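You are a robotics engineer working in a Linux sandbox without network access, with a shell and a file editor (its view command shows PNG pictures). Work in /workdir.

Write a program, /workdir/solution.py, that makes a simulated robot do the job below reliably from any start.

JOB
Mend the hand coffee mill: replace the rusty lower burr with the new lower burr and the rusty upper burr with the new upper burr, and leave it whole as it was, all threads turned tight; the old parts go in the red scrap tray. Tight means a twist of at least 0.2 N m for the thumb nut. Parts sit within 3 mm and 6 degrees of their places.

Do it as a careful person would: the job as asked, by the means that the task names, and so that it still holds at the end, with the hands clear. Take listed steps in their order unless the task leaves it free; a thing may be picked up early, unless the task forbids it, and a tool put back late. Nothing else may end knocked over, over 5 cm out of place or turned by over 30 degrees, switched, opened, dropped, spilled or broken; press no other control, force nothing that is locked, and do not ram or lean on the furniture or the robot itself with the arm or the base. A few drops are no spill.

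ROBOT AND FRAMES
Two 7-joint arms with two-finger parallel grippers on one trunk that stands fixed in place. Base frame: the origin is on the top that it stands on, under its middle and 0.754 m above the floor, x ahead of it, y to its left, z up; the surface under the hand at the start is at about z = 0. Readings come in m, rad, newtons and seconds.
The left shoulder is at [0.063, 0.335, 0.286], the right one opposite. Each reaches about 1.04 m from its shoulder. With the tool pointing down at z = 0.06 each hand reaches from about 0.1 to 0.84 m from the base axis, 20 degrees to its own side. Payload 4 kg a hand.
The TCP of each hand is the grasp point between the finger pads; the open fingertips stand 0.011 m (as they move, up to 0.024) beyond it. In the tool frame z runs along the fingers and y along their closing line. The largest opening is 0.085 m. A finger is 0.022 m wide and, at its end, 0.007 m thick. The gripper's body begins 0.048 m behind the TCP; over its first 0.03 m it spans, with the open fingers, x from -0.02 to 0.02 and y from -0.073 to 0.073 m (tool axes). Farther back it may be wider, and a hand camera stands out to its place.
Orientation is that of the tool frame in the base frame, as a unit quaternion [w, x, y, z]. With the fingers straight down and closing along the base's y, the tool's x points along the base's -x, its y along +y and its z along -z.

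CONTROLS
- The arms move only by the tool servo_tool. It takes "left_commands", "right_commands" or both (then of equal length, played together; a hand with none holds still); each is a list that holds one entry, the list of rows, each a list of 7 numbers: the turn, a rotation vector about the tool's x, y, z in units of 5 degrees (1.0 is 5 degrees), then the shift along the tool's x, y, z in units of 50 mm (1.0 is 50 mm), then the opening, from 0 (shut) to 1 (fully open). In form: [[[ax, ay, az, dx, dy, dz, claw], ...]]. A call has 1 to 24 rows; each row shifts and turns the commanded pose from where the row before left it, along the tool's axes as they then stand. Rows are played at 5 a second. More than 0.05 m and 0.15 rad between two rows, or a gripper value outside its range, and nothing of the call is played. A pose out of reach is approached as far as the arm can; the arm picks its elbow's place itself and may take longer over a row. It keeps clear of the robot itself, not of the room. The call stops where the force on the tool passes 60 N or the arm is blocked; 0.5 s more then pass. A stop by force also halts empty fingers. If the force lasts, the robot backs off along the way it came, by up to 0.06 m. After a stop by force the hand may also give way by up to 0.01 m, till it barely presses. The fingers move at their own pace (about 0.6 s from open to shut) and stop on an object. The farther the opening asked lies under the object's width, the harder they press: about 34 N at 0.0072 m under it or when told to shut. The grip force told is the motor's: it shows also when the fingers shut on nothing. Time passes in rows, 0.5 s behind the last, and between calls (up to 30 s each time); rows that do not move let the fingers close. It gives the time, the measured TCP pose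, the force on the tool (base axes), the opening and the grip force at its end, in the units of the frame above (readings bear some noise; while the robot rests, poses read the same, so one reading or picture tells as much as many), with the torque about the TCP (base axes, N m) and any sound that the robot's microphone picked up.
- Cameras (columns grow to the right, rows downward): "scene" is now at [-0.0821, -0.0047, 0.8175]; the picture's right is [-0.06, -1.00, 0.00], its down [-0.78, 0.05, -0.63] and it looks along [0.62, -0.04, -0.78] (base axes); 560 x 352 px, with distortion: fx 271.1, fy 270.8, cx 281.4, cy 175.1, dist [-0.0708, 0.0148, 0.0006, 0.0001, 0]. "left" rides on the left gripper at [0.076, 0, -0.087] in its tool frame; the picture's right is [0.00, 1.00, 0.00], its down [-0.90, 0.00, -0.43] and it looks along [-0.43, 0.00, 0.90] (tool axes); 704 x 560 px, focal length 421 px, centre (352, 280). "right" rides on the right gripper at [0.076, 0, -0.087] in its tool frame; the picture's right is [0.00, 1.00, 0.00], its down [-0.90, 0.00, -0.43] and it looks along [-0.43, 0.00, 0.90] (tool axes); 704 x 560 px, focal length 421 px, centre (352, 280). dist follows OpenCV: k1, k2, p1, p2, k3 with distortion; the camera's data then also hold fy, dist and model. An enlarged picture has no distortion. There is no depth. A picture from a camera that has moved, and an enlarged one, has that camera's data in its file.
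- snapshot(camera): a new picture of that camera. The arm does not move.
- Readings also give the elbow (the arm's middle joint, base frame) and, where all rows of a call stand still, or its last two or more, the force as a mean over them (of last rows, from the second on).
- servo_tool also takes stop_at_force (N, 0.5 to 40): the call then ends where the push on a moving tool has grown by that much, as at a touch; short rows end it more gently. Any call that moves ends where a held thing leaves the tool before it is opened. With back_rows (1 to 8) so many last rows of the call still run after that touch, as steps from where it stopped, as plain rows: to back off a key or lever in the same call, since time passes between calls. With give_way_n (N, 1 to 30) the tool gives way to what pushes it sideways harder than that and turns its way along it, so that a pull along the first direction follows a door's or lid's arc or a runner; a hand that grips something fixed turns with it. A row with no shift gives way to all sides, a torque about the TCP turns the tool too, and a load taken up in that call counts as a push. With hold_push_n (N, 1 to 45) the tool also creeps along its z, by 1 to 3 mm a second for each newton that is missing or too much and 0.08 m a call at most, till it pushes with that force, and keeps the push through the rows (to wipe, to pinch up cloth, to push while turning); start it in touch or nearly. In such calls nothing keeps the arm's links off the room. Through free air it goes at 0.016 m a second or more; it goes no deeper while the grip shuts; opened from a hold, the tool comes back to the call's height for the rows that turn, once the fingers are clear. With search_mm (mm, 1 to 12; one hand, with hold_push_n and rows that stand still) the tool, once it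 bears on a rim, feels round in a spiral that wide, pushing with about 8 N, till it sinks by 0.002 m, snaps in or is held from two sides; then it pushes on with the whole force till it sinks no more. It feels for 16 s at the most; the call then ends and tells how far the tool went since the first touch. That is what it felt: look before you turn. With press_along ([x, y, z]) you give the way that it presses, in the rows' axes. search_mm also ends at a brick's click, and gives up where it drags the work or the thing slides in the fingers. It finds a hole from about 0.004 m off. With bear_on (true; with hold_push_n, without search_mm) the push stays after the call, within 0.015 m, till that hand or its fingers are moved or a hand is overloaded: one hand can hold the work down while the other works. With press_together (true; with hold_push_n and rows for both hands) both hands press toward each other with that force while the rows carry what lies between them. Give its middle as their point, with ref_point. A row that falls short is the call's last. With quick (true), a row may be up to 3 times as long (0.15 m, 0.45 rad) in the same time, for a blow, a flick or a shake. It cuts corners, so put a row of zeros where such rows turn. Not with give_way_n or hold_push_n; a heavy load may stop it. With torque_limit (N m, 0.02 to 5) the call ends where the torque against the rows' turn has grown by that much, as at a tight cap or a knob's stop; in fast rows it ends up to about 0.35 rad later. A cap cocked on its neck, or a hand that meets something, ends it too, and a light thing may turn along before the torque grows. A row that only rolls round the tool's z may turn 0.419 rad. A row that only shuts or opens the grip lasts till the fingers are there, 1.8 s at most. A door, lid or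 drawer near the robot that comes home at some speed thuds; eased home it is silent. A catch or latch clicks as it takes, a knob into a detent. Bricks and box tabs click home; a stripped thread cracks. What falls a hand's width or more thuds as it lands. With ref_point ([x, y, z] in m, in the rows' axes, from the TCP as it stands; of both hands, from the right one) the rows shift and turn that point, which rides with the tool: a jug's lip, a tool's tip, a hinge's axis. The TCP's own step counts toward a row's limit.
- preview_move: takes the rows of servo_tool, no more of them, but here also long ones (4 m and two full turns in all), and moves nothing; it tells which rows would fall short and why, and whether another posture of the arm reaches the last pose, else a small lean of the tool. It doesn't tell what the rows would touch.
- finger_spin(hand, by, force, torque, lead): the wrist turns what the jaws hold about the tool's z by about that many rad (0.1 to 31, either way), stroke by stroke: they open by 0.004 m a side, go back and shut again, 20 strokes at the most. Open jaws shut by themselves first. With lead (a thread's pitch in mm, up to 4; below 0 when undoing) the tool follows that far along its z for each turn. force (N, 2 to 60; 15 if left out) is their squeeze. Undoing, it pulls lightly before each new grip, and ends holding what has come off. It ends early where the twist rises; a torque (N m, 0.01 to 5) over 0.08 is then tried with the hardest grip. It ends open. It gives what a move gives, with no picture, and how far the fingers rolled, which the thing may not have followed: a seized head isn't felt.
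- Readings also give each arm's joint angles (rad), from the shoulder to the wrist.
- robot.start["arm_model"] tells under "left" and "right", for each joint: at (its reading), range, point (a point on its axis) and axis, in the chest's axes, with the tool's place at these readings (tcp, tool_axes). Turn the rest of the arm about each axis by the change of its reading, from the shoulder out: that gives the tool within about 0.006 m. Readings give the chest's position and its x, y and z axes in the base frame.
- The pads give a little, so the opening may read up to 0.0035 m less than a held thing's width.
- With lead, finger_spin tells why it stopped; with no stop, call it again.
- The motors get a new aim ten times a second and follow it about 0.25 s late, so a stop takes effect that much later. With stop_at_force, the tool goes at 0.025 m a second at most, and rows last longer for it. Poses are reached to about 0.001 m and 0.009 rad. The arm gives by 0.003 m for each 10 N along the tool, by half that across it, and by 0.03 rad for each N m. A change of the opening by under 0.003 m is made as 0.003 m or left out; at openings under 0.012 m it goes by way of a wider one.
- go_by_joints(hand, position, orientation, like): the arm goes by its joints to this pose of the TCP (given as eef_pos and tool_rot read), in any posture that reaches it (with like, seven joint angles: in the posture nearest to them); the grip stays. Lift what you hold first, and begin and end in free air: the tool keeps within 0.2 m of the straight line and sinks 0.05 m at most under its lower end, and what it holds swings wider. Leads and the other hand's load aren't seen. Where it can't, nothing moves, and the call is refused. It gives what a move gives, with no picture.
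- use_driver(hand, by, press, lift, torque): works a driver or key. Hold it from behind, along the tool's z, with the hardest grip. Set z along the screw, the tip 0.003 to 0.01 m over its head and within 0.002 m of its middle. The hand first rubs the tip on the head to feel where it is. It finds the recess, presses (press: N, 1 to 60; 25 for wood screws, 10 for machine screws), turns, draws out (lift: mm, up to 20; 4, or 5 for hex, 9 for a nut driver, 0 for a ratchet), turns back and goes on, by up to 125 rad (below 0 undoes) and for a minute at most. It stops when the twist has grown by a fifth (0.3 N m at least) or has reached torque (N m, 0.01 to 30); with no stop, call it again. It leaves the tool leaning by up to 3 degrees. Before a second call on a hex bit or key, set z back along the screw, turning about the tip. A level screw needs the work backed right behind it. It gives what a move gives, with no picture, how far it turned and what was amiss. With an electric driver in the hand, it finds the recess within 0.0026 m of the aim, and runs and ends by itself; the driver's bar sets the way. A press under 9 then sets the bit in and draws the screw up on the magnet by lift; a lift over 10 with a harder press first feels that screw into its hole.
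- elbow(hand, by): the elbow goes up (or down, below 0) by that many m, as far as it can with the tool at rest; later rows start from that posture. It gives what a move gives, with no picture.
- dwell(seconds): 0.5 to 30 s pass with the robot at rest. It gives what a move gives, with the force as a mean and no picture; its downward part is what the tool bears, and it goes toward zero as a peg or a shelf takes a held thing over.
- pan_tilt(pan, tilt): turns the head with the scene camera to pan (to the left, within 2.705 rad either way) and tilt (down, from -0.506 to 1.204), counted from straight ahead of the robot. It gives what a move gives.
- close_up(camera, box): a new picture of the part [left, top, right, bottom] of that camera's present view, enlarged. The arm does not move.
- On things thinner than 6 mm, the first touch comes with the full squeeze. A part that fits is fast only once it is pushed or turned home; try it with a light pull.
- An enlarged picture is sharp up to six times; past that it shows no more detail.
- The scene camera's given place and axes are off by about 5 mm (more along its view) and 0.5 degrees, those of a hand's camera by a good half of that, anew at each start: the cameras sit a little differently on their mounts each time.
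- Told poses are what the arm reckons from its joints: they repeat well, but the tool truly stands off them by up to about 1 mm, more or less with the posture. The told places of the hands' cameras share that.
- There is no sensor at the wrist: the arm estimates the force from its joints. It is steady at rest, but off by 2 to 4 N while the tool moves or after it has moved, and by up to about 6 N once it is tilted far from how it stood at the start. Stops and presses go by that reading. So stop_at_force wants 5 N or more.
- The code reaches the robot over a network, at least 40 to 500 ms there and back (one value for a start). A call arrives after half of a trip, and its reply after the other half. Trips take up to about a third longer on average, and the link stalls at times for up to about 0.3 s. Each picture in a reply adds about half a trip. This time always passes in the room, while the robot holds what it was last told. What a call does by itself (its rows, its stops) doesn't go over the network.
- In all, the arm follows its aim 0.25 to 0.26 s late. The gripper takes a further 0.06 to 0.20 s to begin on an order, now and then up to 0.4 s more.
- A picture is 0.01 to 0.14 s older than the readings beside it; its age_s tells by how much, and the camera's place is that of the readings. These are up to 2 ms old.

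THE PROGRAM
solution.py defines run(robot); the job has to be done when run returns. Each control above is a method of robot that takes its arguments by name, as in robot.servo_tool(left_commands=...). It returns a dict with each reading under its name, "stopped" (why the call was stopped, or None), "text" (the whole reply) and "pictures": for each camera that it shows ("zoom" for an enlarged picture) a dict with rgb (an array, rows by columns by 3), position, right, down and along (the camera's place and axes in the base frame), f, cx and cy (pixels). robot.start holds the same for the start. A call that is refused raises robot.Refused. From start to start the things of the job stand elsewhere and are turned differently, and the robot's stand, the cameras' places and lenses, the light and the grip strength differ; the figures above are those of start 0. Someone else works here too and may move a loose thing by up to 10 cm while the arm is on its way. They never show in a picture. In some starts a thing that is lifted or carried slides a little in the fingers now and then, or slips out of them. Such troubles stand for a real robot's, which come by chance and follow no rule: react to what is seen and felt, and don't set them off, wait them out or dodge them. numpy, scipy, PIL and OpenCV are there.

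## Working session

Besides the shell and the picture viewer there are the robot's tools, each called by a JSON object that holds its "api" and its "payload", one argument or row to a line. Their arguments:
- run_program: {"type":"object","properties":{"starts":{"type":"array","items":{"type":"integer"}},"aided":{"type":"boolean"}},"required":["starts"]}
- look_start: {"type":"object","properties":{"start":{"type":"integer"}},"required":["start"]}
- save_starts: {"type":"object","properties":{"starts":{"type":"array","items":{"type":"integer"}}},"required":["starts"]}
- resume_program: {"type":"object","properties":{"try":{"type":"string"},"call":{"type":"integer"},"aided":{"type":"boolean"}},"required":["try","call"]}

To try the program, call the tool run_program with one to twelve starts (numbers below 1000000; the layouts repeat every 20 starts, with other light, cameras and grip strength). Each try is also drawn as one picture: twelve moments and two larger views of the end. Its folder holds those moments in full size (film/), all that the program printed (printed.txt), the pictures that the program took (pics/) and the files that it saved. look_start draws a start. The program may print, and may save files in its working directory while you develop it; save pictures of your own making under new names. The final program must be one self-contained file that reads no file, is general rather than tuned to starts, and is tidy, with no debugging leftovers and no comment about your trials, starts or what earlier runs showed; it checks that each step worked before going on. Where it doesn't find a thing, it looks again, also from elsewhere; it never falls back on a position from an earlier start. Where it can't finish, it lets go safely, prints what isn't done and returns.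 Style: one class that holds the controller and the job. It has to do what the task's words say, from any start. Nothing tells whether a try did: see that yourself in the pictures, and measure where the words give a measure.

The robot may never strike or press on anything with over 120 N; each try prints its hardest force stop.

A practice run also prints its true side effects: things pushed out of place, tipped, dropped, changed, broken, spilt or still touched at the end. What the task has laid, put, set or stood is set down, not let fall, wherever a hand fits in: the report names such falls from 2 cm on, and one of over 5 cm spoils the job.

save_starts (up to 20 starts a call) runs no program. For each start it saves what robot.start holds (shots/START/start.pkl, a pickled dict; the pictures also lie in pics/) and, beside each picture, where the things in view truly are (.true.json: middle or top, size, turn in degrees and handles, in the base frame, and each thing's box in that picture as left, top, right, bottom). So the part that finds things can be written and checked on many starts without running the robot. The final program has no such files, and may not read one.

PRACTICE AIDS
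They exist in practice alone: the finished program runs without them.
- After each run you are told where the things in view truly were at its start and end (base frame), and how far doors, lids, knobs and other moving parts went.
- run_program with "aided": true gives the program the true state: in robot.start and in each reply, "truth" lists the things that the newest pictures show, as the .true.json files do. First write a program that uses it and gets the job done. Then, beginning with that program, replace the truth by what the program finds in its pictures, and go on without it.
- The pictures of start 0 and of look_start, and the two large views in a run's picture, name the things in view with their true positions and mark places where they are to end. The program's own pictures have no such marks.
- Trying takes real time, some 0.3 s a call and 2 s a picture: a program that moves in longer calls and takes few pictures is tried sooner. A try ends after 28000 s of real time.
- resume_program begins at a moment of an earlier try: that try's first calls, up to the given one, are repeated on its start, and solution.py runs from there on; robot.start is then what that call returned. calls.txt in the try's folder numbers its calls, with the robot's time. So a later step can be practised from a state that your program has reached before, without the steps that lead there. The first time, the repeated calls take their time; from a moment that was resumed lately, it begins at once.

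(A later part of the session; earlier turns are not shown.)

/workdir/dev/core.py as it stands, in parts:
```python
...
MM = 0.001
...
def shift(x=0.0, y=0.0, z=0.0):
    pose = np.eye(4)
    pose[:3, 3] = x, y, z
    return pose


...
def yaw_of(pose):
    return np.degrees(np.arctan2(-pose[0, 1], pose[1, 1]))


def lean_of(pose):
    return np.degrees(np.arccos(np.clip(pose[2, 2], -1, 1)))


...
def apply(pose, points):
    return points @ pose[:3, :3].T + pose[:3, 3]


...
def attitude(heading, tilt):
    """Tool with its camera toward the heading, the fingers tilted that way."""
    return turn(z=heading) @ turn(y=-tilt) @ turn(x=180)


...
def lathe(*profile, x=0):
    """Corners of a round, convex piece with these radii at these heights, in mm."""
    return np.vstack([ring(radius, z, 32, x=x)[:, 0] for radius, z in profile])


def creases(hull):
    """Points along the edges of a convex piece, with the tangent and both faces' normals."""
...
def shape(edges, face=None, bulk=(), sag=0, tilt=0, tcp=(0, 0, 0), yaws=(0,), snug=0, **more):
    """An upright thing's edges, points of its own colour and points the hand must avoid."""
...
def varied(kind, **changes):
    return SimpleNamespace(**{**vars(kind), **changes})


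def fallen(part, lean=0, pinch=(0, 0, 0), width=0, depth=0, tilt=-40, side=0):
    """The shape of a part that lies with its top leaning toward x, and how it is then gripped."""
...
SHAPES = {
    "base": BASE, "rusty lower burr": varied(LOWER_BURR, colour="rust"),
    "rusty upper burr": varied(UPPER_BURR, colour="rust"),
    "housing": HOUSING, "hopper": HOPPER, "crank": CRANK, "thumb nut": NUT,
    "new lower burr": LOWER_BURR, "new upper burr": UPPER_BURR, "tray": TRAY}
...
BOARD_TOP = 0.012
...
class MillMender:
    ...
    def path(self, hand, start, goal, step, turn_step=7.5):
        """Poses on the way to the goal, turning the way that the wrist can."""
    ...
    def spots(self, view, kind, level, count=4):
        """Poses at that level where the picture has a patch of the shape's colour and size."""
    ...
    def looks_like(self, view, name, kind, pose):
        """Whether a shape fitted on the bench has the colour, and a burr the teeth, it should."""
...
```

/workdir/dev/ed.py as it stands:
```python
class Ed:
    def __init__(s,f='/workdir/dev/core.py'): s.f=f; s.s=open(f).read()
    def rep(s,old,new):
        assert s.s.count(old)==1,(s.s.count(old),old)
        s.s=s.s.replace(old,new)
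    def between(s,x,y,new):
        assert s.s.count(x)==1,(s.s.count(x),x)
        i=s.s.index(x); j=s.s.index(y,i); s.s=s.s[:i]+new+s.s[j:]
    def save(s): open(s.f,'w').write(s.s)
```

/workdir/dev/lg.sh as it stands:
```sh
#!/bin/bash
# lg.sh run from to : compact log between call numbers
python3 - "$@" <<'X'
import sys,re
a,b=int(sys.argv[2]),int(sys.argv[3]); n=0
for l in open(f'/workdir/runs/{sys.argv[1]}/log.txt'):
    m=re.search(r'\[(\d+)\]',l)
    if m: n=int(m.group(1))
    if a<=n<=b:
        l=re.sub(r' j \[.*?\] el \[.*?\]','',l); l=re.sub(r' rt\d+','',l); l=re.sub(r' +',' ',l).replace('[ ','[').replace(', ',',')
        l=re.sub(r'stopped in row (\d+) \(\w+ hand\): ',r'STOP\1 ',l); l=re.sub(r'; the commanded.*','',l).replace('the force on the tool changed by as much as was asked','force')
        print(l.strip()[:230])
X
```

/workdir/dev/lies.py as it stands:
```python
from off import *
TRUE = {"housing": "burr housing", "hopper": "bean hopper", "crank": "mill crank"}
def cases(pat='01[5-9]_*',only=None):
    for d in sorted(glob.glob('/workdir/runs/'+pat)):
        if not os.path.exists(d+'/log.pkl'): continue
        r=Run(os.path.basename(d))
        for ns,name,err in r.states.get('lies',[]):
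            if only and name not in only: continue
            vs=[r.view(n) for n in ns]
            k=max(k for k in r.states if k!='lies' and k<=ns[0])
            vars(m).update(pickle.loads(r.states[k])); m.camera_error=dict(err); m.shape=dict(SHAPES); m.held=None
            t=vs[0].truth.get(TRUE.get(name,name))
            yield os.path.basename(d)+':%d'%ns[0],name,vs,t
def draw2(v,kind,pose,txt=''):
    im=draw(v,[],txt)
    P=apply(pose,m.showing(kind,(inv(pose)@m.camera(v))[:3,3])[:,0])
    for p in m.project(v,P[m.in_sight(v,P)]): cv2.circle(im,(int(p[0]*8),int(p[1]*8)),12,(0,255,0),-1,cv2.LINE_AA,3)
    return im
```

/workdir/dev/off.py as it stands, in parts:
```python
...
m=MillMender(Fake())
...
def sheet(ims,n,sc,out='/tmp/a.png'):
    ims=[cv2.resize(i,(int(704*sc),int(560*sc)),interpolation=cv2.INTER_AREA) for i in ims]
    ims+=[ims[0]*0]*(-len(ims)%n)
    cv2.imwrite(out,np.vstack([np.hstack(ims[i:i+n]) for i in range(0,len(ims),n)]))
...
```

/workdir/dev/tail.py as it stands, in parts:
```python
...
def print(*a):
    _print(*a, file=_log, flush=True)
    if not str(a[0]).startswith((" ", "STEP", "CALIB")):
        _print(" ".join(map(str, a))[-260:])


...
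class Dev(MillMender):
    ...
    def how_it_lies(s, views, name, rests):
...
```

View /tmp/a.png

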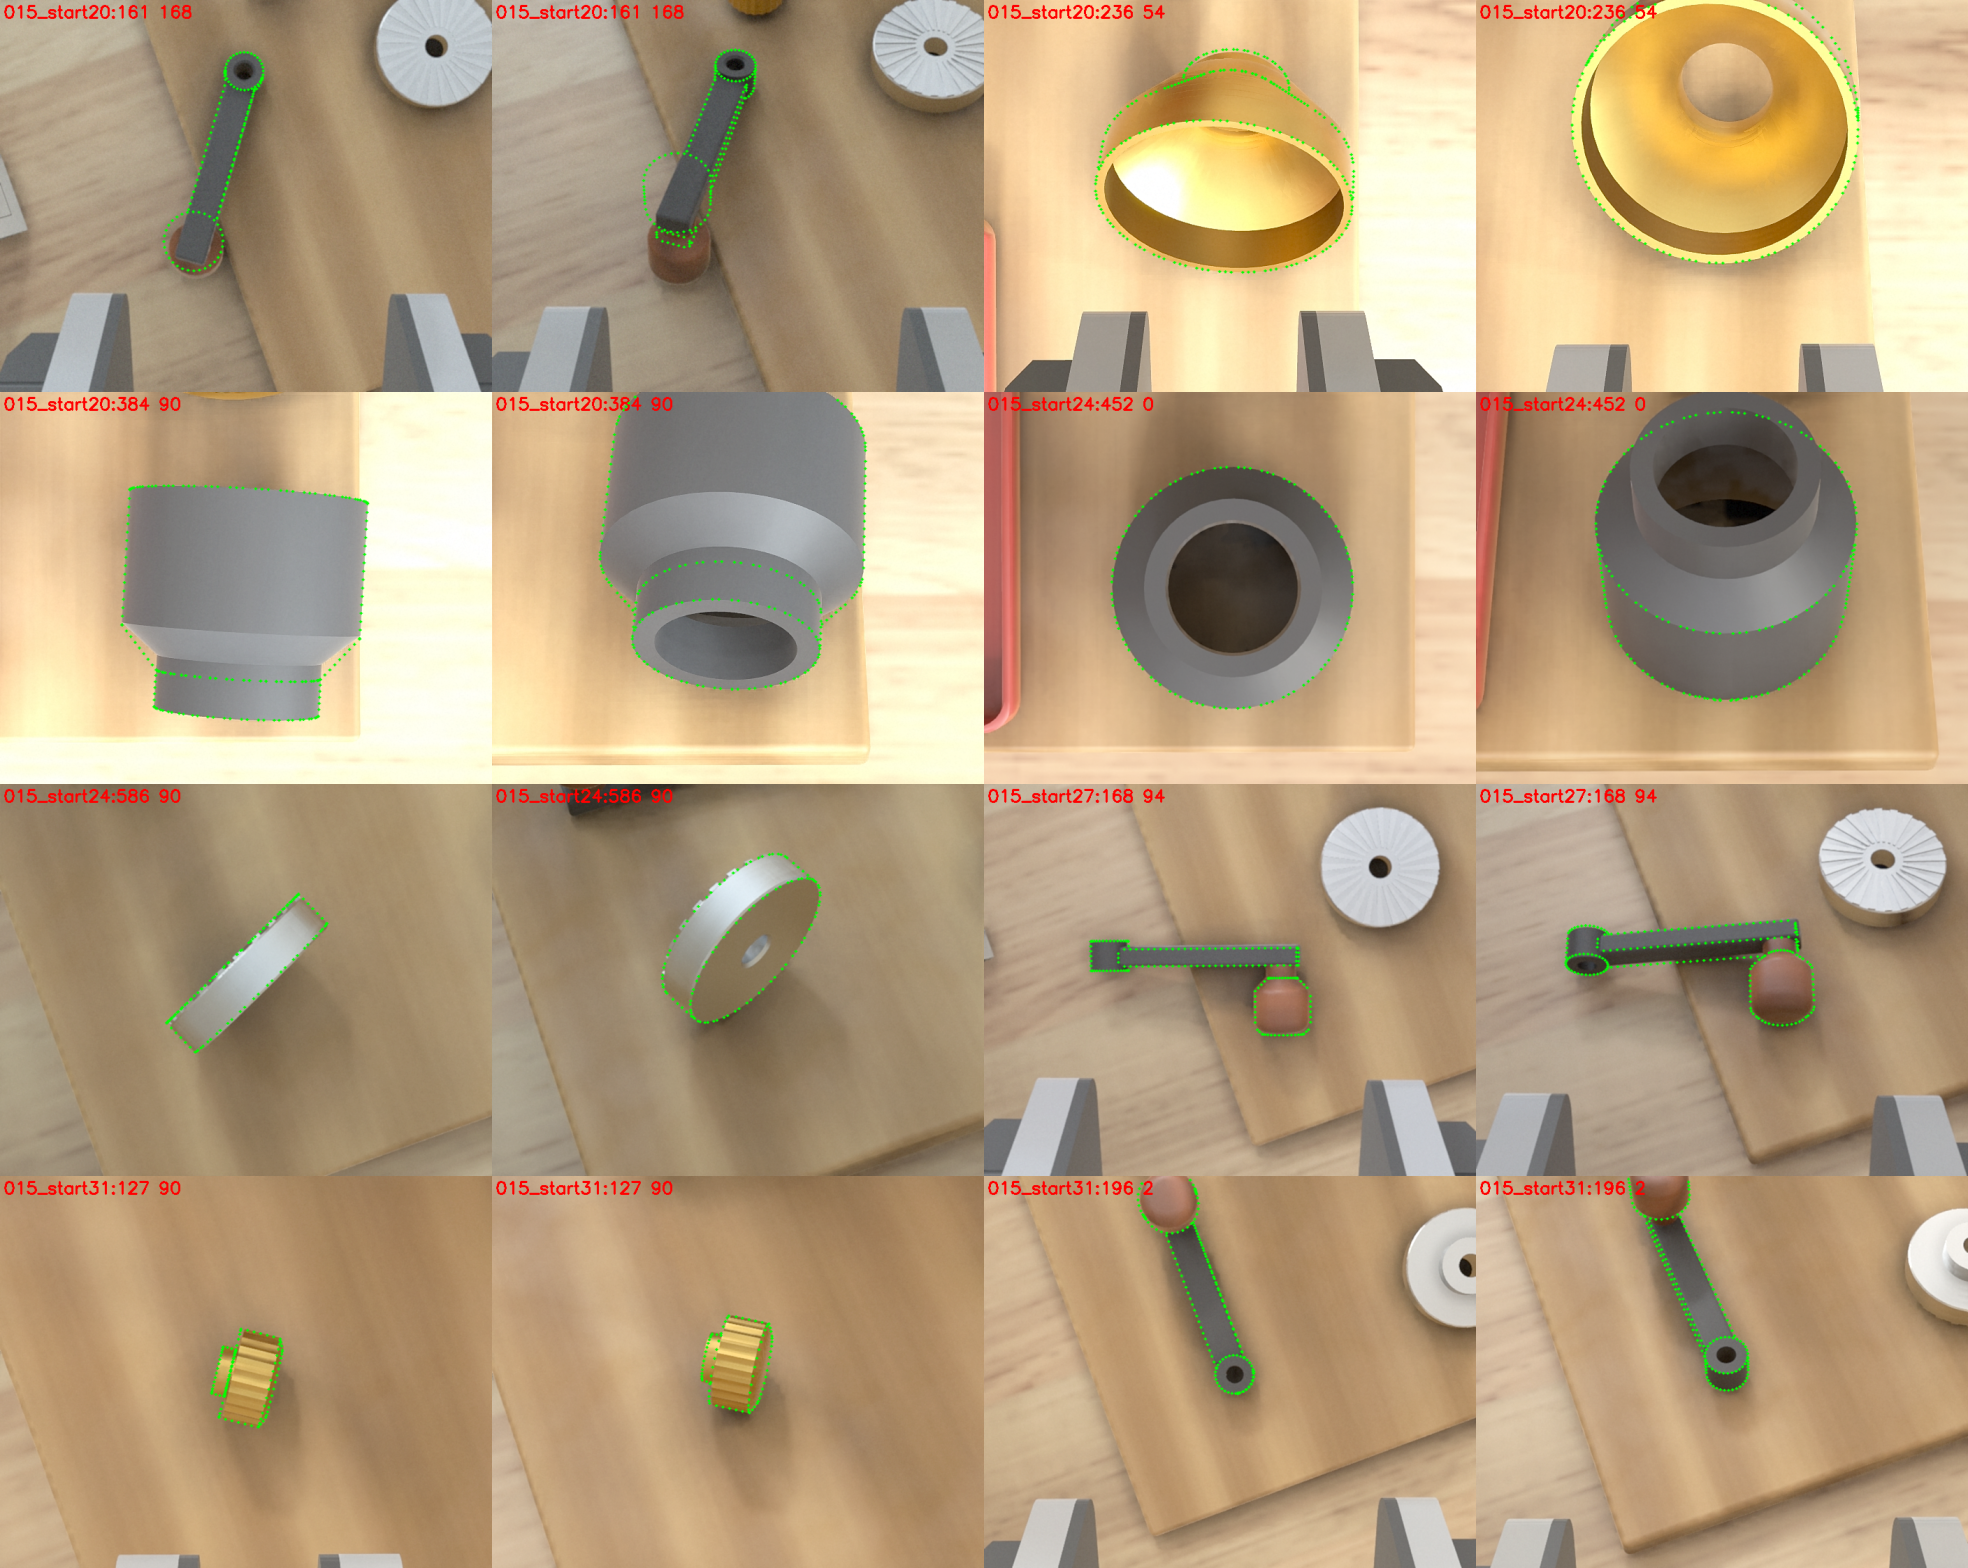

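```bash
cd /workdir/dev && python3 - <<'X'
from ed import Ed
e=Ed()
e.rep("pieces=[lathe((28, 0), (28, 12.3))],","pieces=[lathe((28, 0), (28, 12.3)), lathe((5.5, 0), (5.5, 12.3))],")
e.rep("pieces=[lathe((28, 0), (28, 12)), lathe((13, 12), (13, 22))],","pieces=[lathe((28, 0), (28, 12)), lathe((13, 12), (13, 22)), lathe((5.5, 0), (5.5, 22))],")
e.rep("pieces=[lathe((39, 0), (39, 44), (27, 58)), lathe((27, 58), (27, 70))],","""pieces=[lathe((39, 0), (39, 44), (27, 53.5)), lathe((27, 50), (27, 70)),
            lathe((20.7, 50), (20.7, 70)), lathe((35, 0), (35, 9))],""")
e.rep("pieces=[lathe((20, 0), (20, 10)), lathe((20, 10), (45, 38), (45, 54))],","""pieces=[lathe((18, 8), (45, 38), (45, 54)), lathe((18, 0), (18, 9)), lathe((42, 50), (42, 54))],""")
e.between("    rests=[(57,","CRANK_ARM","    rests=[(54, (0, -42.8, 51), 4.5, 5, -25), (180, (0, 0, -1), 36, 5)])\n")
e.between("    pieces=[lathe((9, 0), (9, 14)),","NUT = ",'''    pieces=[np.array([(x, y, z) for x in (-6, -90) for y in (-7, 7) for z in (4, 12)]) * MM,
            lathe((9, 0), (9, 14)), lathe((7, 18), (13, 24), (13, 41), (10, 44), x=-83)],
    rests=[*((80, (-83, 0, 32), 26, 6.5, -25, side) for side in (-90, 90)),
           (180, (-45, 0, 8), 14, 6, 0)], midway=135)
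''')
e.rep("pieces=[lathe((7.5, 0), (7.5, 4)), lathe((14.2, 4), (14.2, 16.5), (11, 18))],","pieces=[lathe((14.2, 4), (14.2, 16.5), (11, 18)), lathe((7.5, 0), (7.5, 5))],")
e.rep("def shape(edges, face=None, bulk=(), sag=0, tilt=0, tcp=(0, 0, 0), yaws=(0,), snug=0, **more):","def shape(edges, face=None, bulk=(), sag=0, tilt=0, tcp=(0, 0, 0), **more):")
e.rep('''sag=sag, yaws=yaws, snug=snug, lean=0,
        grip=shift(*np.multiply(tcp, MM)) @ attitude(0, tilt), hulls=(), lying=np.eye(4), **more)''','''sag=sag,
        grip=shift(*np.multiply(tcp, MM)) @ attitude(0, tilt), lean=0, lying=np.eye(4), hulls=(),
        **{"yaws": (0,), "snug": 0, "midway": 90, **more})''')
e.between("    edges = [np.array(list(creases","    return varied(","    edges = [np.array(list(creases(hull))) for hull in hulls]\n    face = 0.8 * edges[0][:, 0] + 0.2 * edges[0][:, 0].mean(0)\n")
e.rep("lying = shift(*-corners.mean(0)[:2], -corners[:, 2].min()) @ lying","low, high = corners.min(0), corners.max(0)\n    lying = shift(*-(low + high)[:2] / 2, -low[2]) @ lying")
e.rep("the first two of its colour","the first of its colour")
e.rep("sum(1) < 0.5\n","sum(1) < 0.65\n")
e.rep("fallen(part, *part.rests[-2]) if kind.lean == 180 else part","fallen(part, part.midway, *part.rests[0][1:]) if kind.lean > 90 else part")
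e.between("        found = []\n        for rest in rests:","        if found:",'''        found = []
        for rest in rests:
            spin = 8.0 if len(rest.yaws) > 1 else 0.0
            for pose in self.spots(views[0], rest, BOARD_TOP / 2, max(3, len(rest.yaws))):
                for slide, rise in ((0.012, 0.006), (0.003, 0.002)):
                    pose, support = self.fit(views, rest, pose, slide, rise, 4.0, spin)
                resting = -0.008 < pose[2, 3] < 0.03
                if support > 0.45 and resting and self.looks_like(views[0], name, rest, pose):
                    found.append((support, rest, pose))
''')
e.save()
X
cat > ev.py <<'X'
from lies import *
from multiprocessing import Pool
only=sys.argv[2].split(',') if len(sys.argv)>2 else None
cands=[]
fit0=m.fit
def fit(views,kind,guess,*a):
    p,s=fit0(views,kind,guess,*a); cands.append((round(s,2),kind.lean,round(yaw_of(p)))); return p,s
m.fit=fit
def work(w):
  out=[]
  for i,(tag,name,vs,t) in enumerate(cases(sys.argv[1],only)):
    if i%2!=w: continue
    part=SHAPES[name]; rests=[fallen(part,*x) for x in ((),*part.rests)]
    cands.clear(); t0=time.process_time()
    ok=m.how_it_lies(vs,name,rests); k=m.shape[name]; p=m.pose[name]
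    if not k.hulls: k=rests[0]; p=p@inv(k.lying)
    P=p@k.lying; c=np.vstack(part.pieces); c=apply(P,(c.min(0)+c.max(0))/2)
    best={}
    for x in sorted(cands): best[x[1]]=x
    t=t or dict(centre=[0,0,0],tilt=-1)
    err=(c-t['centre'])*1000; bad=(not ok) or norm(err)>4 or abs(lean_of(P)-t['tilt'])>7
    print(tag,name,ok,err,'lean %.0f/%d'%(lean_of(P),t['tilt']),sorted(best.values())[::-1],'%.0fs'%(time.process_time()-t0),'BAD' if bad else '',flush=True)
    if bad or len(sys.argv)>3: out+=[draw2(v,k,p,tag+' %d'%t['tilt']) for v in vs]
  return out
cv2.setNumThreads(1)
with Pool(2) as p: ims=sum(p.map(work,[0,1]),[])
if ims: sheet(ims[:16],4,0.7)
X
OMP_NUM_THREADS=1 python3 ev.py '015_*'
```

```text
015_start20:120 thumb nut True [ 0.07  0.67 -2.43] lean 1/0 [(0.71, 0, 0), (0.5, 180, 0), (0.45, 90, -109)] 2s 
015_start20:161 crank True [0.37 0.61 2.42] lean 173/168 [(0.54, 180, -126), (0.53, 0, 54), (0.41, 80, -37)] 5s 
015_start20:207 hopper True [-0.67  0.32  0.3 ] lean 54/54 [(0.75, 54, 89), (0.56, 0, 0), (0.41, 180, 0)] 6s 
015_start20:236 hopper True [-0.8   0.09  0.13] lean 54/54 [(0.77, 54, 86), (0.43, 0, 0), (0.35, 180, 0)] 6s 
015_start20:266 hopper True [-0.87  0.36 -0.07] lean 0/0 [(0.86, 0, 0), (0.46, 180, 0), (0.38, 54, 100)] 7s 
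015_start20:270 hopper True [-0.91  0.23 -0.43] lean 0/0 [(0.82, 0, 0), (0.45, 180, 0), (0.37, 54, 106)] 6s 
015_start20:296 hopper True [-0.76  0.67  0.19] lean 0/0 [(0.85, 0, 0), (0.46, 180, 0), (0.4, 54, 88)] 7s 
015_start20:316 hopper True [-1.02  0.89 -0.3 ] lean 0/0 [(0.83, 0, 0), (0.44, 180, 0), (0.4, 54, 92)] 6s 
015_start24:111 thumb nut True [ 0.41 -0.4   1.56] lean 90/90 [(0.64, 90, -94), (0.39, 0, 0), (0.38, 180, 0)] 2s 
015_start20:384 housing True [-0.72  0.05 -1.04] lean 90/90 [(0.71, 90, 87), (0.29, 180, 0), (0.24, 0, 0)] 7s 
015_start24:141 thumb nut True [-0.02 -1.11  0.04] lean 1/0 [(0.56, 0, 0), (0.42, 180, 0), (0.42, 90, -124)] 2s 
015_start24:186 crank True [-0.64 -0.34  0.07] lean 95/94 [(0.55, 80, -79), (0.42, 0, 9), (0.34, 180, 16)] 4s 
015_start24:217 crank True [ 0.95 -0.98  0.33] lean 2/2 [(0.57, 0, 0), (0.46, 180, 47), (0.42, 80, 163)] 6s 
015_start24:264 hopper True [ 0.17 -0.3   1.88] lean 54/54 [(0.74, 54, 72), (0.33, 0, 0), (0.3, 180, 0)] 6s 
015_start24:322 hopper True [-0.88 -0.33  1.49] lean 54/54 [(0.6, 54, 101), (0.4, 0, 0), (0.33, 180, 0)] 5s 
015_start24:292 hopper True [-0.36 -1.58  0.26] lean 0/0 [(0.79, 0, 0), (0.42, 180, 0), (0.38, 54, 58)] 6s 
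015_start24:378 hopper True [-1.07 -0.55  1.33] lean 54/54 [(0.55, 54, 100), (0.49, 0, 0), (0.37, 180, 0)] 5s 
015_start24:351 hopper True [-0.56 -0.42  0.66] lean 54/54 [(0.57, 54, 105), (0.4, 0, 0), (0.35, 180, 0)] 6s 
015_start24:479 housing True [-0.   -1.61 -0.75] lean 90/90 [(0.67, 90, 91), (0.24, 180, 0), (0.18, 0, 0)] 5s 
015_start24:452 housing True [-0.29 -0.43  0.71] lean 0/0 [(0.74, 0, 0), (0.48, 180, 0), (0.3, 90, 170)] 6s 
015_start24:530 housing True [ 0.02 -1.65 -0.13] lean 0/0 [(0.79, 0, 0), (0.56, 90, 90), (0.25, 180, 0)] 3s 
015_start24:586 new lower burr True [-0.15 -0.33 -0.39] lean 89/90 [(0.69, 90, 116)] 2s 
015_start24:509 housing True [-0.93 -1.32  0.23] lean 1/0 [(0.58, 0, 0), (0.41, 180, 0), (0.31, 90, 172)] 5s 
015_start27:124 thumb nut True [1.02 0.65 0.71] lean 1/0 [(0.73, 0, 0), (0.49, 180, 0), (0.44, 90, -111)] 2s 
015_start24:560 new lower burr True [-0.18 -0.25 -0.02] lean 180/180 [(0.79, 180, 0), (0.71, 0, 0), (0.28, 90, -124)] 3s 
015_start24:611 new lower burr True [ 0.43 -0.89 -0.15] lean 2/0 [(0.68, 180, 0), (0.68, 0, 0), (0.35, 90, 91)] 3s 
015_start27:201 crank True [-77.39 116.2  -14.29] lean 84/2 [(0.57, 80, 86), (0.56, 0, -46), (0.37, 180, -177)] 5s BAD
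015_start27:168 crank True [-0.05  0.62  2.14] lean 86/94 [(0.52, 80, -109), (0.36, 180, -82), (0.35, 0, 160)] 3s BAD
015_start27:296 hopper True [ 1.82  0.51 -0.39] lean 53/53 [(0.62, 54, 131), (0.34, 0, 0), (0.26, 180, 0)] 5s 
015_start27:266 hopper True [ 0.48  0.43 -0.79] lean 0/0 [(0.67, 0, 0), (0.45, 180, 0), (0.38, 54, 82)] 6s 
015_start27:348 hopper True [ 1.03  0.05 -0.95] lean 0/0 [(0.64, 0, 0), (0.46, 180, 0), (0.37, 54, 90)] 6s 
015_start27:318 hopper True [ 0.8  -0.09 -0.62] lean 54/54 [(0.67, 54, 91), (0.39, 0, 0), (0.36, 180, 0)] 5s 
015_start27:445 housing True [ 1.66  0.87 -1.43] lean 0/0 [(0.7, 0, 0), (0.46, 180, 0), (0.29, 90, 8)] 5s 
015_start31:109 thumb nut True [-0.95 -0.53  1.55] lean 90/90 [(0.71, 90, -48), (0.44, 0, 0), (0.38, 180, 0)] 2s 
015_start27:415 housing True [ 1.34  0.33 -0.68] lean 90/90 [(0.69, 90, 83), (0.22, 180, 0), (0.18, 0, 0)] 5s 
015_start31:153 thumb nut True [-1.36  0.16  0.54] lean 1/0 [(0.76, 0, 0), (0.53, 180, 0), (0.44, 90, -106)] 2s 
015_start31:263 hopper True [ 0.41 -0.51 -0.72] lean 0/0 [(0.67, 0, 0), (0.47, 180, 0), (0.37, 54, 87)] 6s 
015_start27:472 housing True [ 0.87  0.01 -0.15] lean 90/90 [(0.69, 90, 91), (0.23, 180, 0), (0.17, 0, 0)] 6s 
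015_start31:127 thumb nut True [-0.62 -0.14 -0.4 ] lean 91/90 [(0.66, 90, -34), (0.4, 180, 0), (0.39, 0, 0)] 2s 
015_start31:312 hopper True [ 0.52 -0.07  0.29] lean 53/53 [(0.52, 54, 16), (0.32, 180, 0), (0.31, 0, 0)] 5s 
015_start31:196 crank True [-1.01 -0.64 -0.37] lean 2/2 [(0.64, 0, -89), (0.38, 180, 91), (0.35, 80, 84)] 4s 
015_start31:377 housing True [ 0.4   0.92 -0.58] lean 0/0 [(0.69, 0, 0), (0.44, 180, 0), (0.3, 90, 8)] 5s 
015_start31:293 hopper True [ 0.49  0.52 -0.31] lean 53/53 [(0.61, 54, 69), (0.37, 0, 0), (0.31, 180, 0)] 6s 
015_start31:322 hopper True [ 0.14  0.47 -0.6 ] lean 53/53 [(0.54, 54, 19), (0.31, 180, 0), (0.31, 0, 0)] 6s 
015_start31:402 housing True [-0.21  0.36 -1.07] lean 90/90 [(0.67, 90, 90), (0.28, 180, 0), (0.19, 0, 0)] 6s 
```

```bash
cd /workdir && dev/lg.sh 015_start20 384 412; echo; dev/lg.sh 015_start31 108 119; echo; for s in 24 27 31; do grep -a -B3 "no way" runs/015_start$s/log.txt | sed -E 's/ +/ /g' | cut -c1-250; done
```

```text
[385] t856.7 l examine.travel [401.8 514.9 309.9] h-89.9 e [0.1 0.4 -0.5] [0.1 -0.1 0.1] F [0.0,2.3,-0.7] Tz 0.07 w 0.0744
LIES [384] housing True 90 [401.9 321.5 11.4] lean 0.4 yaw 86.6 [(0.22,0,0),(0.7,90,87),(0.36,180,0)] cpu 4 TRUE [0.402,0.31,0.051] [0.007,0.095] yaw -3.0 tilt 90
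[391] t875.2 l close_in.travel [403.6 352. 310.2] h86.7 e [-0.1 -0. 0.2] [0. 0. 0.1] F [1.0,1.4,-0.7] Tz -0.05 w 0.0744
[392] t877.0 l travel.move [404. 352. 101.9] h86.7 e [0.3 -0. -0.7] [-0. 0.1 0. ] F [1.1,1.4,-1.3] Tz -0.04 w 0.0684
[393] t880.7 l close_in.feel [404.2 352.1 56.9] h86.7 e [0.5 0.1 -0.7] [0. 0. 0.1] F [0.9,1.6,-0.3] Tz 0.15 w 0.0684
[394] t882.2 l grip.fingers [404.4 352.2 56.8] h86.7 e [0.7 0.2 -0.8] [0.1 0.2 0.1] F [0.7,1.6,-0.1] Tz 0.16 w 0.0532
[395] t884.0 l lift.feel [403.6 352.4 86.8] h86.7 e [-0.1 0.4 -0.8] [0.1 0.2 0.1] F [-0.8,1.6,-5.1] Tz -0.03 w 0.0524
[396] t888.3 l travel.move [403.8 352.7 309.5] h86.7 e [0.1 0.7 -0.5] [0.1 0.2 0.1] F [1.2,1.8,-5.0] Tz -0.1 w 0.0524
[401] t902.1 l put.travel [424.9 447.4 309.9] h-90.0 e [0.1 0.4 -0.1] [-0. -0. -0.] F [1.8,1.6,-4.8] Tz -0.11 w 0.0524
FIT [403] hopper sup 0.41 col 0.71 [403. 210.1 12.5] lean 0.0 yaw 0.0 moved [-0.2 0.7 0.5] TRUE [0.404,0.191,0.043] [-0.012,0.098] yaw 7.0 tilt 53
FIT [404] housing sup 0.47 col 0.72 [424.8 441.4 230.7] lean 0.5 yaw -90.0 moved [-0.1 0.1 -2.1] TRUE [0.425,0.427,0.269] [0.217,0.321] yaw 107.0 tilt 27
FIT [404] housing sup 0.51 col 0.72 [422.5 440.1 229.7] lean 1.8 yaw -90.0 moved [-2.4 -1.1 -3.1] TRUE [0.425,0.427,0.269] [0.217,0.321] yaw 107.0 tilt 27
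[405] t905.8 l travel.move [424.8 447.2 352.7] h-90.0 e [-0. 0.2 0.5] [0.1 -0.1 0. ] F [0.3,1.7,-6.6] Tz -0.12 w 0.0524
[406] t907.4 l travel.move [424.7 307. 351.7] h-90.0 e [-0.1 0. -0.5] [0.1 -0.1 0. ] F [0.2,2.6,-3.0] Tz -0.09 w 0.0524
[407] t909.7 l travel.move [424.7 307.4 139.1] h-89.9 e [-0.1 0.4 0. ] [-0.1 -0. 0.1] F [1.9,2.8,-3.1] Tz -0.07 w 0.0524
[408] t912.2 l lower.feel [424.7 306.9 101.4] h-89.9 e [-0.1 -0.1 15.4] [-0.2 -0.1 0.1] F [1.3,1.5,-4.3] Tz -0.11 w 0.0524 ["STOP10 force
Mishap: something is in the way of the housing.
[409] t914.0 l lift.feel [424.5 307.3 131.3] h-90.0 e [-0.3 0.3 -0.1] [-0.1 -0.1 -0. ] F [-0.5,0.8,-4.7] Tz -0.06 w 0.0524
[410] t918.1 l travel.move [424.3 307.6 351.7] h-90.1 e [-0.5 0.6 -0.5] [-0.2 -0. -0.1] F [1.8,2.4,-3.5] Tz -0.14 w 0.0524
[411] t919.8 l travel.move [424.5 447.7 351.5] h-90.1 e [-0.3 0.7 -0.7] [-0.2 -0. -0.1] F [0.2,1.6,-4.5] Tz -0.01 w 0.0524

[108] t274.2 r travel.move [435. -183.4 375.2] h69.8 e [0.6 -0.2 -0.3] [0.1 0.1 -0.2] F [-0.1,1.6,2.0] Tz -0.03 w 0.048
[110] t279.0 r examine.travel [372. -352.9 311. ] h69.8 e [-0.6 0.3 -0.6] [-0.2 0.1 -0.2] F [0.4,2.1,0.5] Tz -0.13 w 0.048
LIES [109] thumb nut True 90 [441.9 -153.9 13.3] lean 1.2 yaw -47.8 [(0.71,90,-48),(0.39,0,0),(0.41,180,0)] cpu 2 TRUE [0.443,-0.154,0.026] [0.009,0.044] yaw -138.0 tilt 90
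[115] t295.6 r close_in.travel [453.1 -167.3 309.5] h-47.9 e [0. -0.2 -0.5] [-0. 0.1 -0.1] F [-0.4,-0.4,0.4] Tz -0.17 w 0.048
[116] t297.7 r travel.move [453.5 -166.7 85.9] h-47.8 e [0.4 0.4 -0.5] [0.1 0. -0. ] F [1.8,0.2,0.1] Tz 0.01 w 0.042
[117] t301.8 r close_in.feel [453.5 -166.7 41.8] h-47.9 e [0.4 0.4 0.4] [-0. -0. -0.1] F [1.0,0.1,1.0] Tz 0.09 w 0.042
[118] t303.8 r grip.fingers [453.7 -167.2 41.7] h-47.9 e [0.6 -0.1 0.3] [-0. -0. -0.1] F [1.4,0.2,1.1] Tz 0.05 w 0.0
Mishap: the fingers did not close on the thumb nut.
[119] t305.2 r back_off.fingers [453.6 -167.2 41.6] h-47.9 e [0.5 -0.1 0.2] [-0. -0. -0.1] F [1.3,0.2,1.1] Tz 0.03 w 0.01

 [196] t441.8 rt836 r lift.feel [ 397.9 -292.1 69.5] h-79.9 e [-0.8 0.1 0.3] [0. 0. 0.1] F [0.5, -0.5, -0.5] Tz 0.07 w 0.0252 j [-0.7 0.7 -0.3 2.1 -0.7 0.7 -0.2] el [ 27.8 -50.6 60. ] 
 [197] t446.0 rt845 r travel.move [ 398.3 -292. 310.9] h-79.9 e [-0.4 0.2 0.9] [0. 0. 0.1] F [2.6, -1.6, -1.0] Tz 0.35 w 0.0252 j [-0.6 0.2 -0.2 1.8 -0.6 1.4 -0.7] el [ 13.1 -39. 69.6] 
 [203] t460.6 rt877 r put.travel [ 400.6 -285.2 310.1] h144.3 e [-0.8 -1.3 0.1] [ -5.5 -12.6 -35.9] F [1.9, -1.1, -0.9] Tz 0.1 w 0.0252 j [-0.5 0.6 -0.6 1.3 -0.1 1.8 2.4] el [ 27.2 -44.8 63. ] 
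Mishap: it found no way there; nothing moved.
--
 [430] t937.1 rt1595 l lift.feel [425.4 291.4 119. ] h-89.9 e [ 0.3 -1.3 -0.3] [-0. 0.1 0.1] F [0.2, 0.8, -0.5] Tz 0.02 w 0.054 j [0.6 0.7 0.1 1.9 0.6 1.1 0.6] el [27.5 18.4 61.7] 
 [431] t939.5 rt1599 l travel.move [424.8 291.4 353.1] h-89.9 e [-0.3 -1.3 0.1] [-0. 0.1 0.1] F [-0.6, 2.3, -1.8] Tz -0.06 w 0.054 j [0.6 0.3 0.1 1.5 0.6 1.7 1. ] el [17.4 25.6 68.4] 
 [434] t946.6 rt1613 l abuse.travel [427.6 329.8 352.7] h-73.9 e [ -1.1 -12.7 -0.3] [33. 11.3 -5.2] F [1.1, 2.0, -2.8] Tz -0.37 w 0.054 j [-1. 0.4 -0.3 1.9 -0.9 1.5 2.3] el [14.1 46.6 67.6] 
ABUSE FAILED it found no way there; nothing moved
 [98] t215.7 rt433 r lift.feel [ 463.9 -168.3 69.6] h-45.1 e [ 0.5 -1.2 0.2] [-0.1 0.1 -0.1] F [-0.4, -0.3, -1.0] Tz -0.04 w 0.028 j [-0.1 0.9 -0.3 1.5 -0.3 1.2 -0.7] el [ 39.7 -38. 53.3] 
 [99] t218.3 rt438 r travel.move [ 463.7 -168.1 310.6] h-45.0 e [ 0.3 -1. 0.6] [-0. 0.2 -0. ] F [0.1, -0.6, 0.5] Tz 0.06 w 0.028 j [-0.1 0.6 -0.3 1.2 -0.4 1.7 -0.9] el [ 30.6 -36.8 62.5] 
 [103] t231.4 rt460 r abuse.travel [ 476. -178.9 310.2] h66.8 e [-3.5 3.1 0.2] [-28. 4.6 -27.6] F [0.7, -2.5, 0.7] Tz 0.53 w 0.028 j [ 1.8 -1.2 1.5 2.2 0.1 0.3 1.1] el [ 17.3 -69.7 45.8] 
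ABUSE FAILED it found no way there; nothing moved
--
 [179] t405.8 rt738 r lift.feel [ 440.5 -318.6 69.6] h-109.8 e [-0.1 -0.4 -0.3] [-0.1 0.2 -0.1] F [1.5, -0.2, 0.0] Tz 0.07 w 0.0256 j [-0.8 0.7 -0.5 2.3 -1.1 0.4 -0.4] el [ 24. -53.1 60.9] 
 [180] t410.0 rt748 r travel.move [ 440. -318.7 309.9] h-109.8 e [-0.6 -0.5 -0.1] [-0.1 0.2 -0.1] F [0.4, -0.9, -0.2] Tz 0.27 w 0.0256 j [-0.7 0.1 -0.3 1.9 -0.7 1.1 -1.1] el [ 9.2 -36.5 70.4] 
 [186] t425.5 rt779 r put.travel [ 446.8 -331. 309.3] h138.8 e [-1.5 2.4 -0.7] [ -5.6 -11.8 -40. ] F [0.1, 1.1, 0.5] Tz 0.12 w 0.0256 j [-0.5 0.7 -0.5 1.2 -0.1 1.9 2.4] el [ 29.8 -47. 60.3] 
Mishap: it found no way there; nothing moved.
--
 [241] t549.1 rt990 l lift.feel [431.2 129.6 109.8] h-95.0 e [-0.4 -0.7 0.5] [-0.1 0. -0. ] F [-3.5, 0.6, -1.5] Tz -0.18 w 0.004 j [1. 0.8 0.3 1.5 0.3 1.3 0.7] el [23.1 6.6 56.5] 
 [242] t551.3 rt994 l travel.move [431.3 130.1 342.1] h-95.0 e [-0.3 -0.2 0.1] [-0.2 0.1 -0. ] F [-1.5, -1.0, -0.4] Tz 0.02 w 0.004 j [1. 0.6 0.3 1.2 0.4 1.8 1. ] el [18.5 13.9 64. ] 
 [245] t558.2 rt1006 l abuse.travel [443.9 184.7 341.8] h-98.0 e [ -4.6 -17.6 -0.2] [34.5 -5.2 1.1] F [4.2, -1.9, 1.0] Tz -0.57 w 0.004 j [-0.4 0.5 -0.1 1.7 -0.9 1.6 2.3] el [23.6 41.2 65.9] 
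ABUSE FAILED it found no way there; nothing moved
 [238] t597.9 rt1016 l lift.feel [431. 131.7 108.7] h-95.1 e [-0.3 -0.3 0.1] [-0.2 0. -0.1] F [-2.2, -1.4, -1.3] Tz -0.39 w 0.0044 j [1. 0.8 0.3 1.5 0.3 1.3 0.7] el [23.2 6.7 56.6] 
 [239] t600.5 rt1020 l travel.move [431.4 130.9 342.3] h-95.0 e [ 0.1 -1.1 0.4] [-0.1 0.1 0. ] F [-2.1, -1.5, -0.1] Tz -0.32 w 0.0044 j [1. 0.6 0.3 1.2 0.4 1.8 1. ] el [18.5 14. 64. ] 
 [242] t608.3 rt1033 l abuse.travel [425.2 177.2 341.9] h-94.7 e [ 1.8 -15. 0. ] [34.6 -2.6 -0.3] F [-0.6, 0.8, -1.3] Tz -0.19 w 0.0044 j [-0.6 0.4 -0.4 1.8 -0.9 1.4 2.3] el [20.3 43.7 66.7] 
ABUSE FAILED it found no way there; nothing moved
--
 [313] t789.6 rt1296 l examine.travel [512.4 333.4 310.2] h-90.0 e [ 0.3 -0.1 0.2] [-0.2 0.3 -0. ] F [-1.1, 0.2, 1.0] Tz -0.06 w 0.01 j [-0.7 0.6 -0.3 1.4 -0.7 1.6 2.2] el [24.8 48.9 62.7] 
LIES [312] hopper True 57 [504.6 100.4 5. ] lean 2.0 yaw 13.2 [(0.25, 180, 0), (0.35, 90, 24), (0.42, 57, 15), (0.32, 0, 0)] cpu 7 TRUE [0.512, 0.101, 0.043] [-0.011, 0.098] yaw 107.0 tilt 53
 [316] t804.9 rt1317 l close_in.travel [533.4 154.8 310.2] h-21.3 e [-10.4 89.9 0.2] [ -2. -26.4 -34.2] F [-1.0, -0.8, 0.7] Tz -0.03 w 0.01 j [ 0.5 0.4 0.2 1.3 -0.1 1.4 0.1] el [22.1 25.2 66.7] 
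Mishap: it found no way there; nothing moved.
--
 [356] t910.5 rt1481 l lift.feel [475.1 254.1 117.6] h-90.1 e [-0.5 -2. 0.4] [-0. -0.1 -0.1] F [-1.3, 0.5, -3.8] Tz -0.07 w 0.054 j [-0.7 0.8 -0.4 1.9 -0.6 0.9 2.4] el [29.8 52.4 57.4] 
 [357] t912.9 rt1486 l travel.move [475.6 255. 352.1] h-90.1 e [ 0. -1.1 0.5] [-0. -0.1 -0.1] F [-1.5, 1.0, -3.5] Tz -0.03 w 0.054 j [-0.7 0.4 -0.5 1.6 -0.6 1.4 2. ] el [18.7 44.9 66.9] 
 [360] t921.9 rt1502 l abuse.travel [506.5 276.7 352. ] h-10.5 e [-9.7 -7.5 0.4] [ 1. -22.3 -25.9] F [-0.2, -0.5, -2.0] Tz -0.05 w 0.054 j [0.1 0.6 0. 1. 0. 1.9 0.1] el [28.3 30.4 64.2] 
ABUSE FAILED it found no way there; nothing moved
```

```bash
cd /workdir/dev && cat > /tmp/geo.py <<'X'
import sys; sys.path.insert(0,'/workdir/dev')
from lies import *
name=sys.argv[1]; part=SHAPES[name]
C=[]
for tag,n,vs,t in cases('015_*',[name]):
    rests=[fallen(part,*x) for x in ((),*part.rests)]
    rests=[r for r in rests if abs(r.lean-t['tilt'])<30]
    if name=='hopper' and t['tilt']==0: continue
    m.how_it_lies(vs,name,rests); k=m.shape[name]
    C.append((vs,m.pose[name]@k.lying,dict(m.camera_error)))
C=C[:8]
def crank(p):
    arm=np.array([(x,s*y,z) for x in (-6,p['end']) for s in (-1,1) for y,z in ((p['w']-1,p['z0']),(p['w'],p['z0']+1),(p['w'],p['z1']-1),(p['w']-1,p['z1']))])*MM
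    return [arm,lathe((9,0),(9,14)),lathe((p['rn'],p['zn']),(p['r'],p['za']),(p['r'],p['zb']),(p['rt'],44),x=p['kx'])]
def hopper(p): return [lathe((p['rc'],p['zc']),(45,p['zw']),(45,54)),lathe((p['rs'],0),(p['rs'],p['zc']+1)),lathe((42,50),(42,54))]
def nut(p): return [lathe((p['r'],p['z0']),(p['r'],p['z1']),(p['rt'],18)),lathe((p['rb'],0),(p['rb'],6))]
f,p={'crank':(crank,dict(end=-90,w=7,z0=4,z1=12,rn=7,zn=18,r=13,za=24,zb=41,rt=10,kx=-83)),'hopper':(hopper,dict(rc=18,zc=8,zw=38,rs=18)),'thumb nut':(nut,dict(r=14.2,z0=4,z1=16.5,rt=11,rb=7.5))}[name]
def score(p):
    k=fallen(varied(part,pieces=f(p))); s=[]
    for vs,P,err in C:
        m.camera_error=err; s.append(m.fit(vs,k,P@inv(k.lying),0.002,0.002,3,3)[1])
    return np.mean(s),s
b,s=score(p); print(b,s)
for step in (2,1,1,0.5):
    for key in p:
        for d in (step,-step):
            q=dict(p); q[key]+=d; c,s2=score(q)
            if c>b+0.002: p,b,s=q,c,s2; break
    print(b,np.round(s,2),p,flush=True)
X
export OMP_NUM_THREADS=1; python3 /tmp/geo.py crank > /tmp/g1 & python3 /tmp/geo.py hopper > /tmp/g2; python3 /tmp/geo.py "thumb nut"; wait; cat /tmp/g1 /tmp/g2
```

```text
0.6749213018840133 [0.691866339847799, 0.6276611584284999, 0.5868070738662716, 0.7149156291212215, 0.6985856637929102, 0.6601484662175985, 0.7444647819137926]
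0.6836127579300145 [0.7  0.66 0.66 0.73 0.61 0.59 0.83] {'r': 14.2, 'z0': 4, 'z1': 14.5, 'rt': 11, 'rb': 7.5}
0.7234554688908172 [0.69 0.72 0.63 0.74 0.75 0.73 0.8 ] {'r': 14.2, 'z0': 5, 'z1': 14.5, 'rt': 11, 'rb': 8.5}
0.7234554688908172 [0.69 0.72 0.63 0.74 0.75 0.73 0.8 ] {'r': 14.2, 'z0': 5, 'z1': 14.5, 'rt': 11, 'rb': 8.5}
0.731736260558194 [0.7  0.7  0.61 0.76 0.79 0.76 0.81] {'r': 14.2, 'z0': 5, 'z1': 15.0, 'rt': 11, 'rb': 8.0}
0.5968905687710374 [0.561239311257638, 0.553747707738725, 0.6184956345721534, 0.5510763600068209, 0.6143139559782942, 0.6824704430725935]
0.6078185111832874 [0.62 0.56 0.62 0.55 0.61 0.68] {'end': -88, 'w': 7, 'z0': 4, 'z1': 12, 'rn': 7, 'zn': 18, 'r': 13, 'za': 24, 'zb': 41, 'rt': 10, 'kx': -83}
0.6108618437872672 [0.64 0.56 0.62 0.56 0.61 0.68] {'end': -87, 'w': 7, 'z0': 4, 'z1': 12, 'rn': 7, 'zn': 18, 'r': 13, 'za': 24, 'zb': 41, 'rt': 10, 'kx': -83}
0.6108618437872672 [0.64 0.56 0.62 0.56 0.61 0.68] {'end': -87, 'w': 7, 'z0': 4, 'z1': 12, 'rn': 7, 'zn': 18, 'r': 13, 'za': 24, 'zb': 41, 'rt': 10, 'kx': -83}
0.6214745769974869 [0.67 0.59 0.63 0.57 0.62 0.66] {'end': -87, 'w': 7, 'z0': 4, 'z1': 12, 'rn': 7, 'zn': 18, 'r': 13, 'za': 24.5, 'zb': 41, 'rt': 9.5, 'kx': -82.5}
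0.657096687326904 [0.7512015630472841, 0.7668387520915045, 0.7418799395257872, 0.6034921523173509, 0.5711762797302715, 0.5375293232257029, 0.6188102037610318, 0.6658452849162986]
0.7042530582733312 [0.81 0.8  0.79 0.64 0.62 0.59 0.66 0.72] {'rc': 18, 'zc': 10, 'zw': 36, 'rs': 18}
0.7042530582733312 [0.81 0.8  0.79 0.64 0.62 0.59 0.66 0.72] {'rc': 18, 'zc': 10, 'zw': 36, 'rs': 18}
0.7042530582733312 [0.81 0.8  0.79 0.64 0.62 0.59 0.66 0.72] {'rc': 18, 'zc': 10, 'zw': 36, 'rs': 18}
0.7114926357605451 [0.83 0.8  0.81 0.64 0.63 0.59 0.67 0.72] {'rc': 17.5, 'zc': 10, 'zw': 36, 'rs': 18}
```

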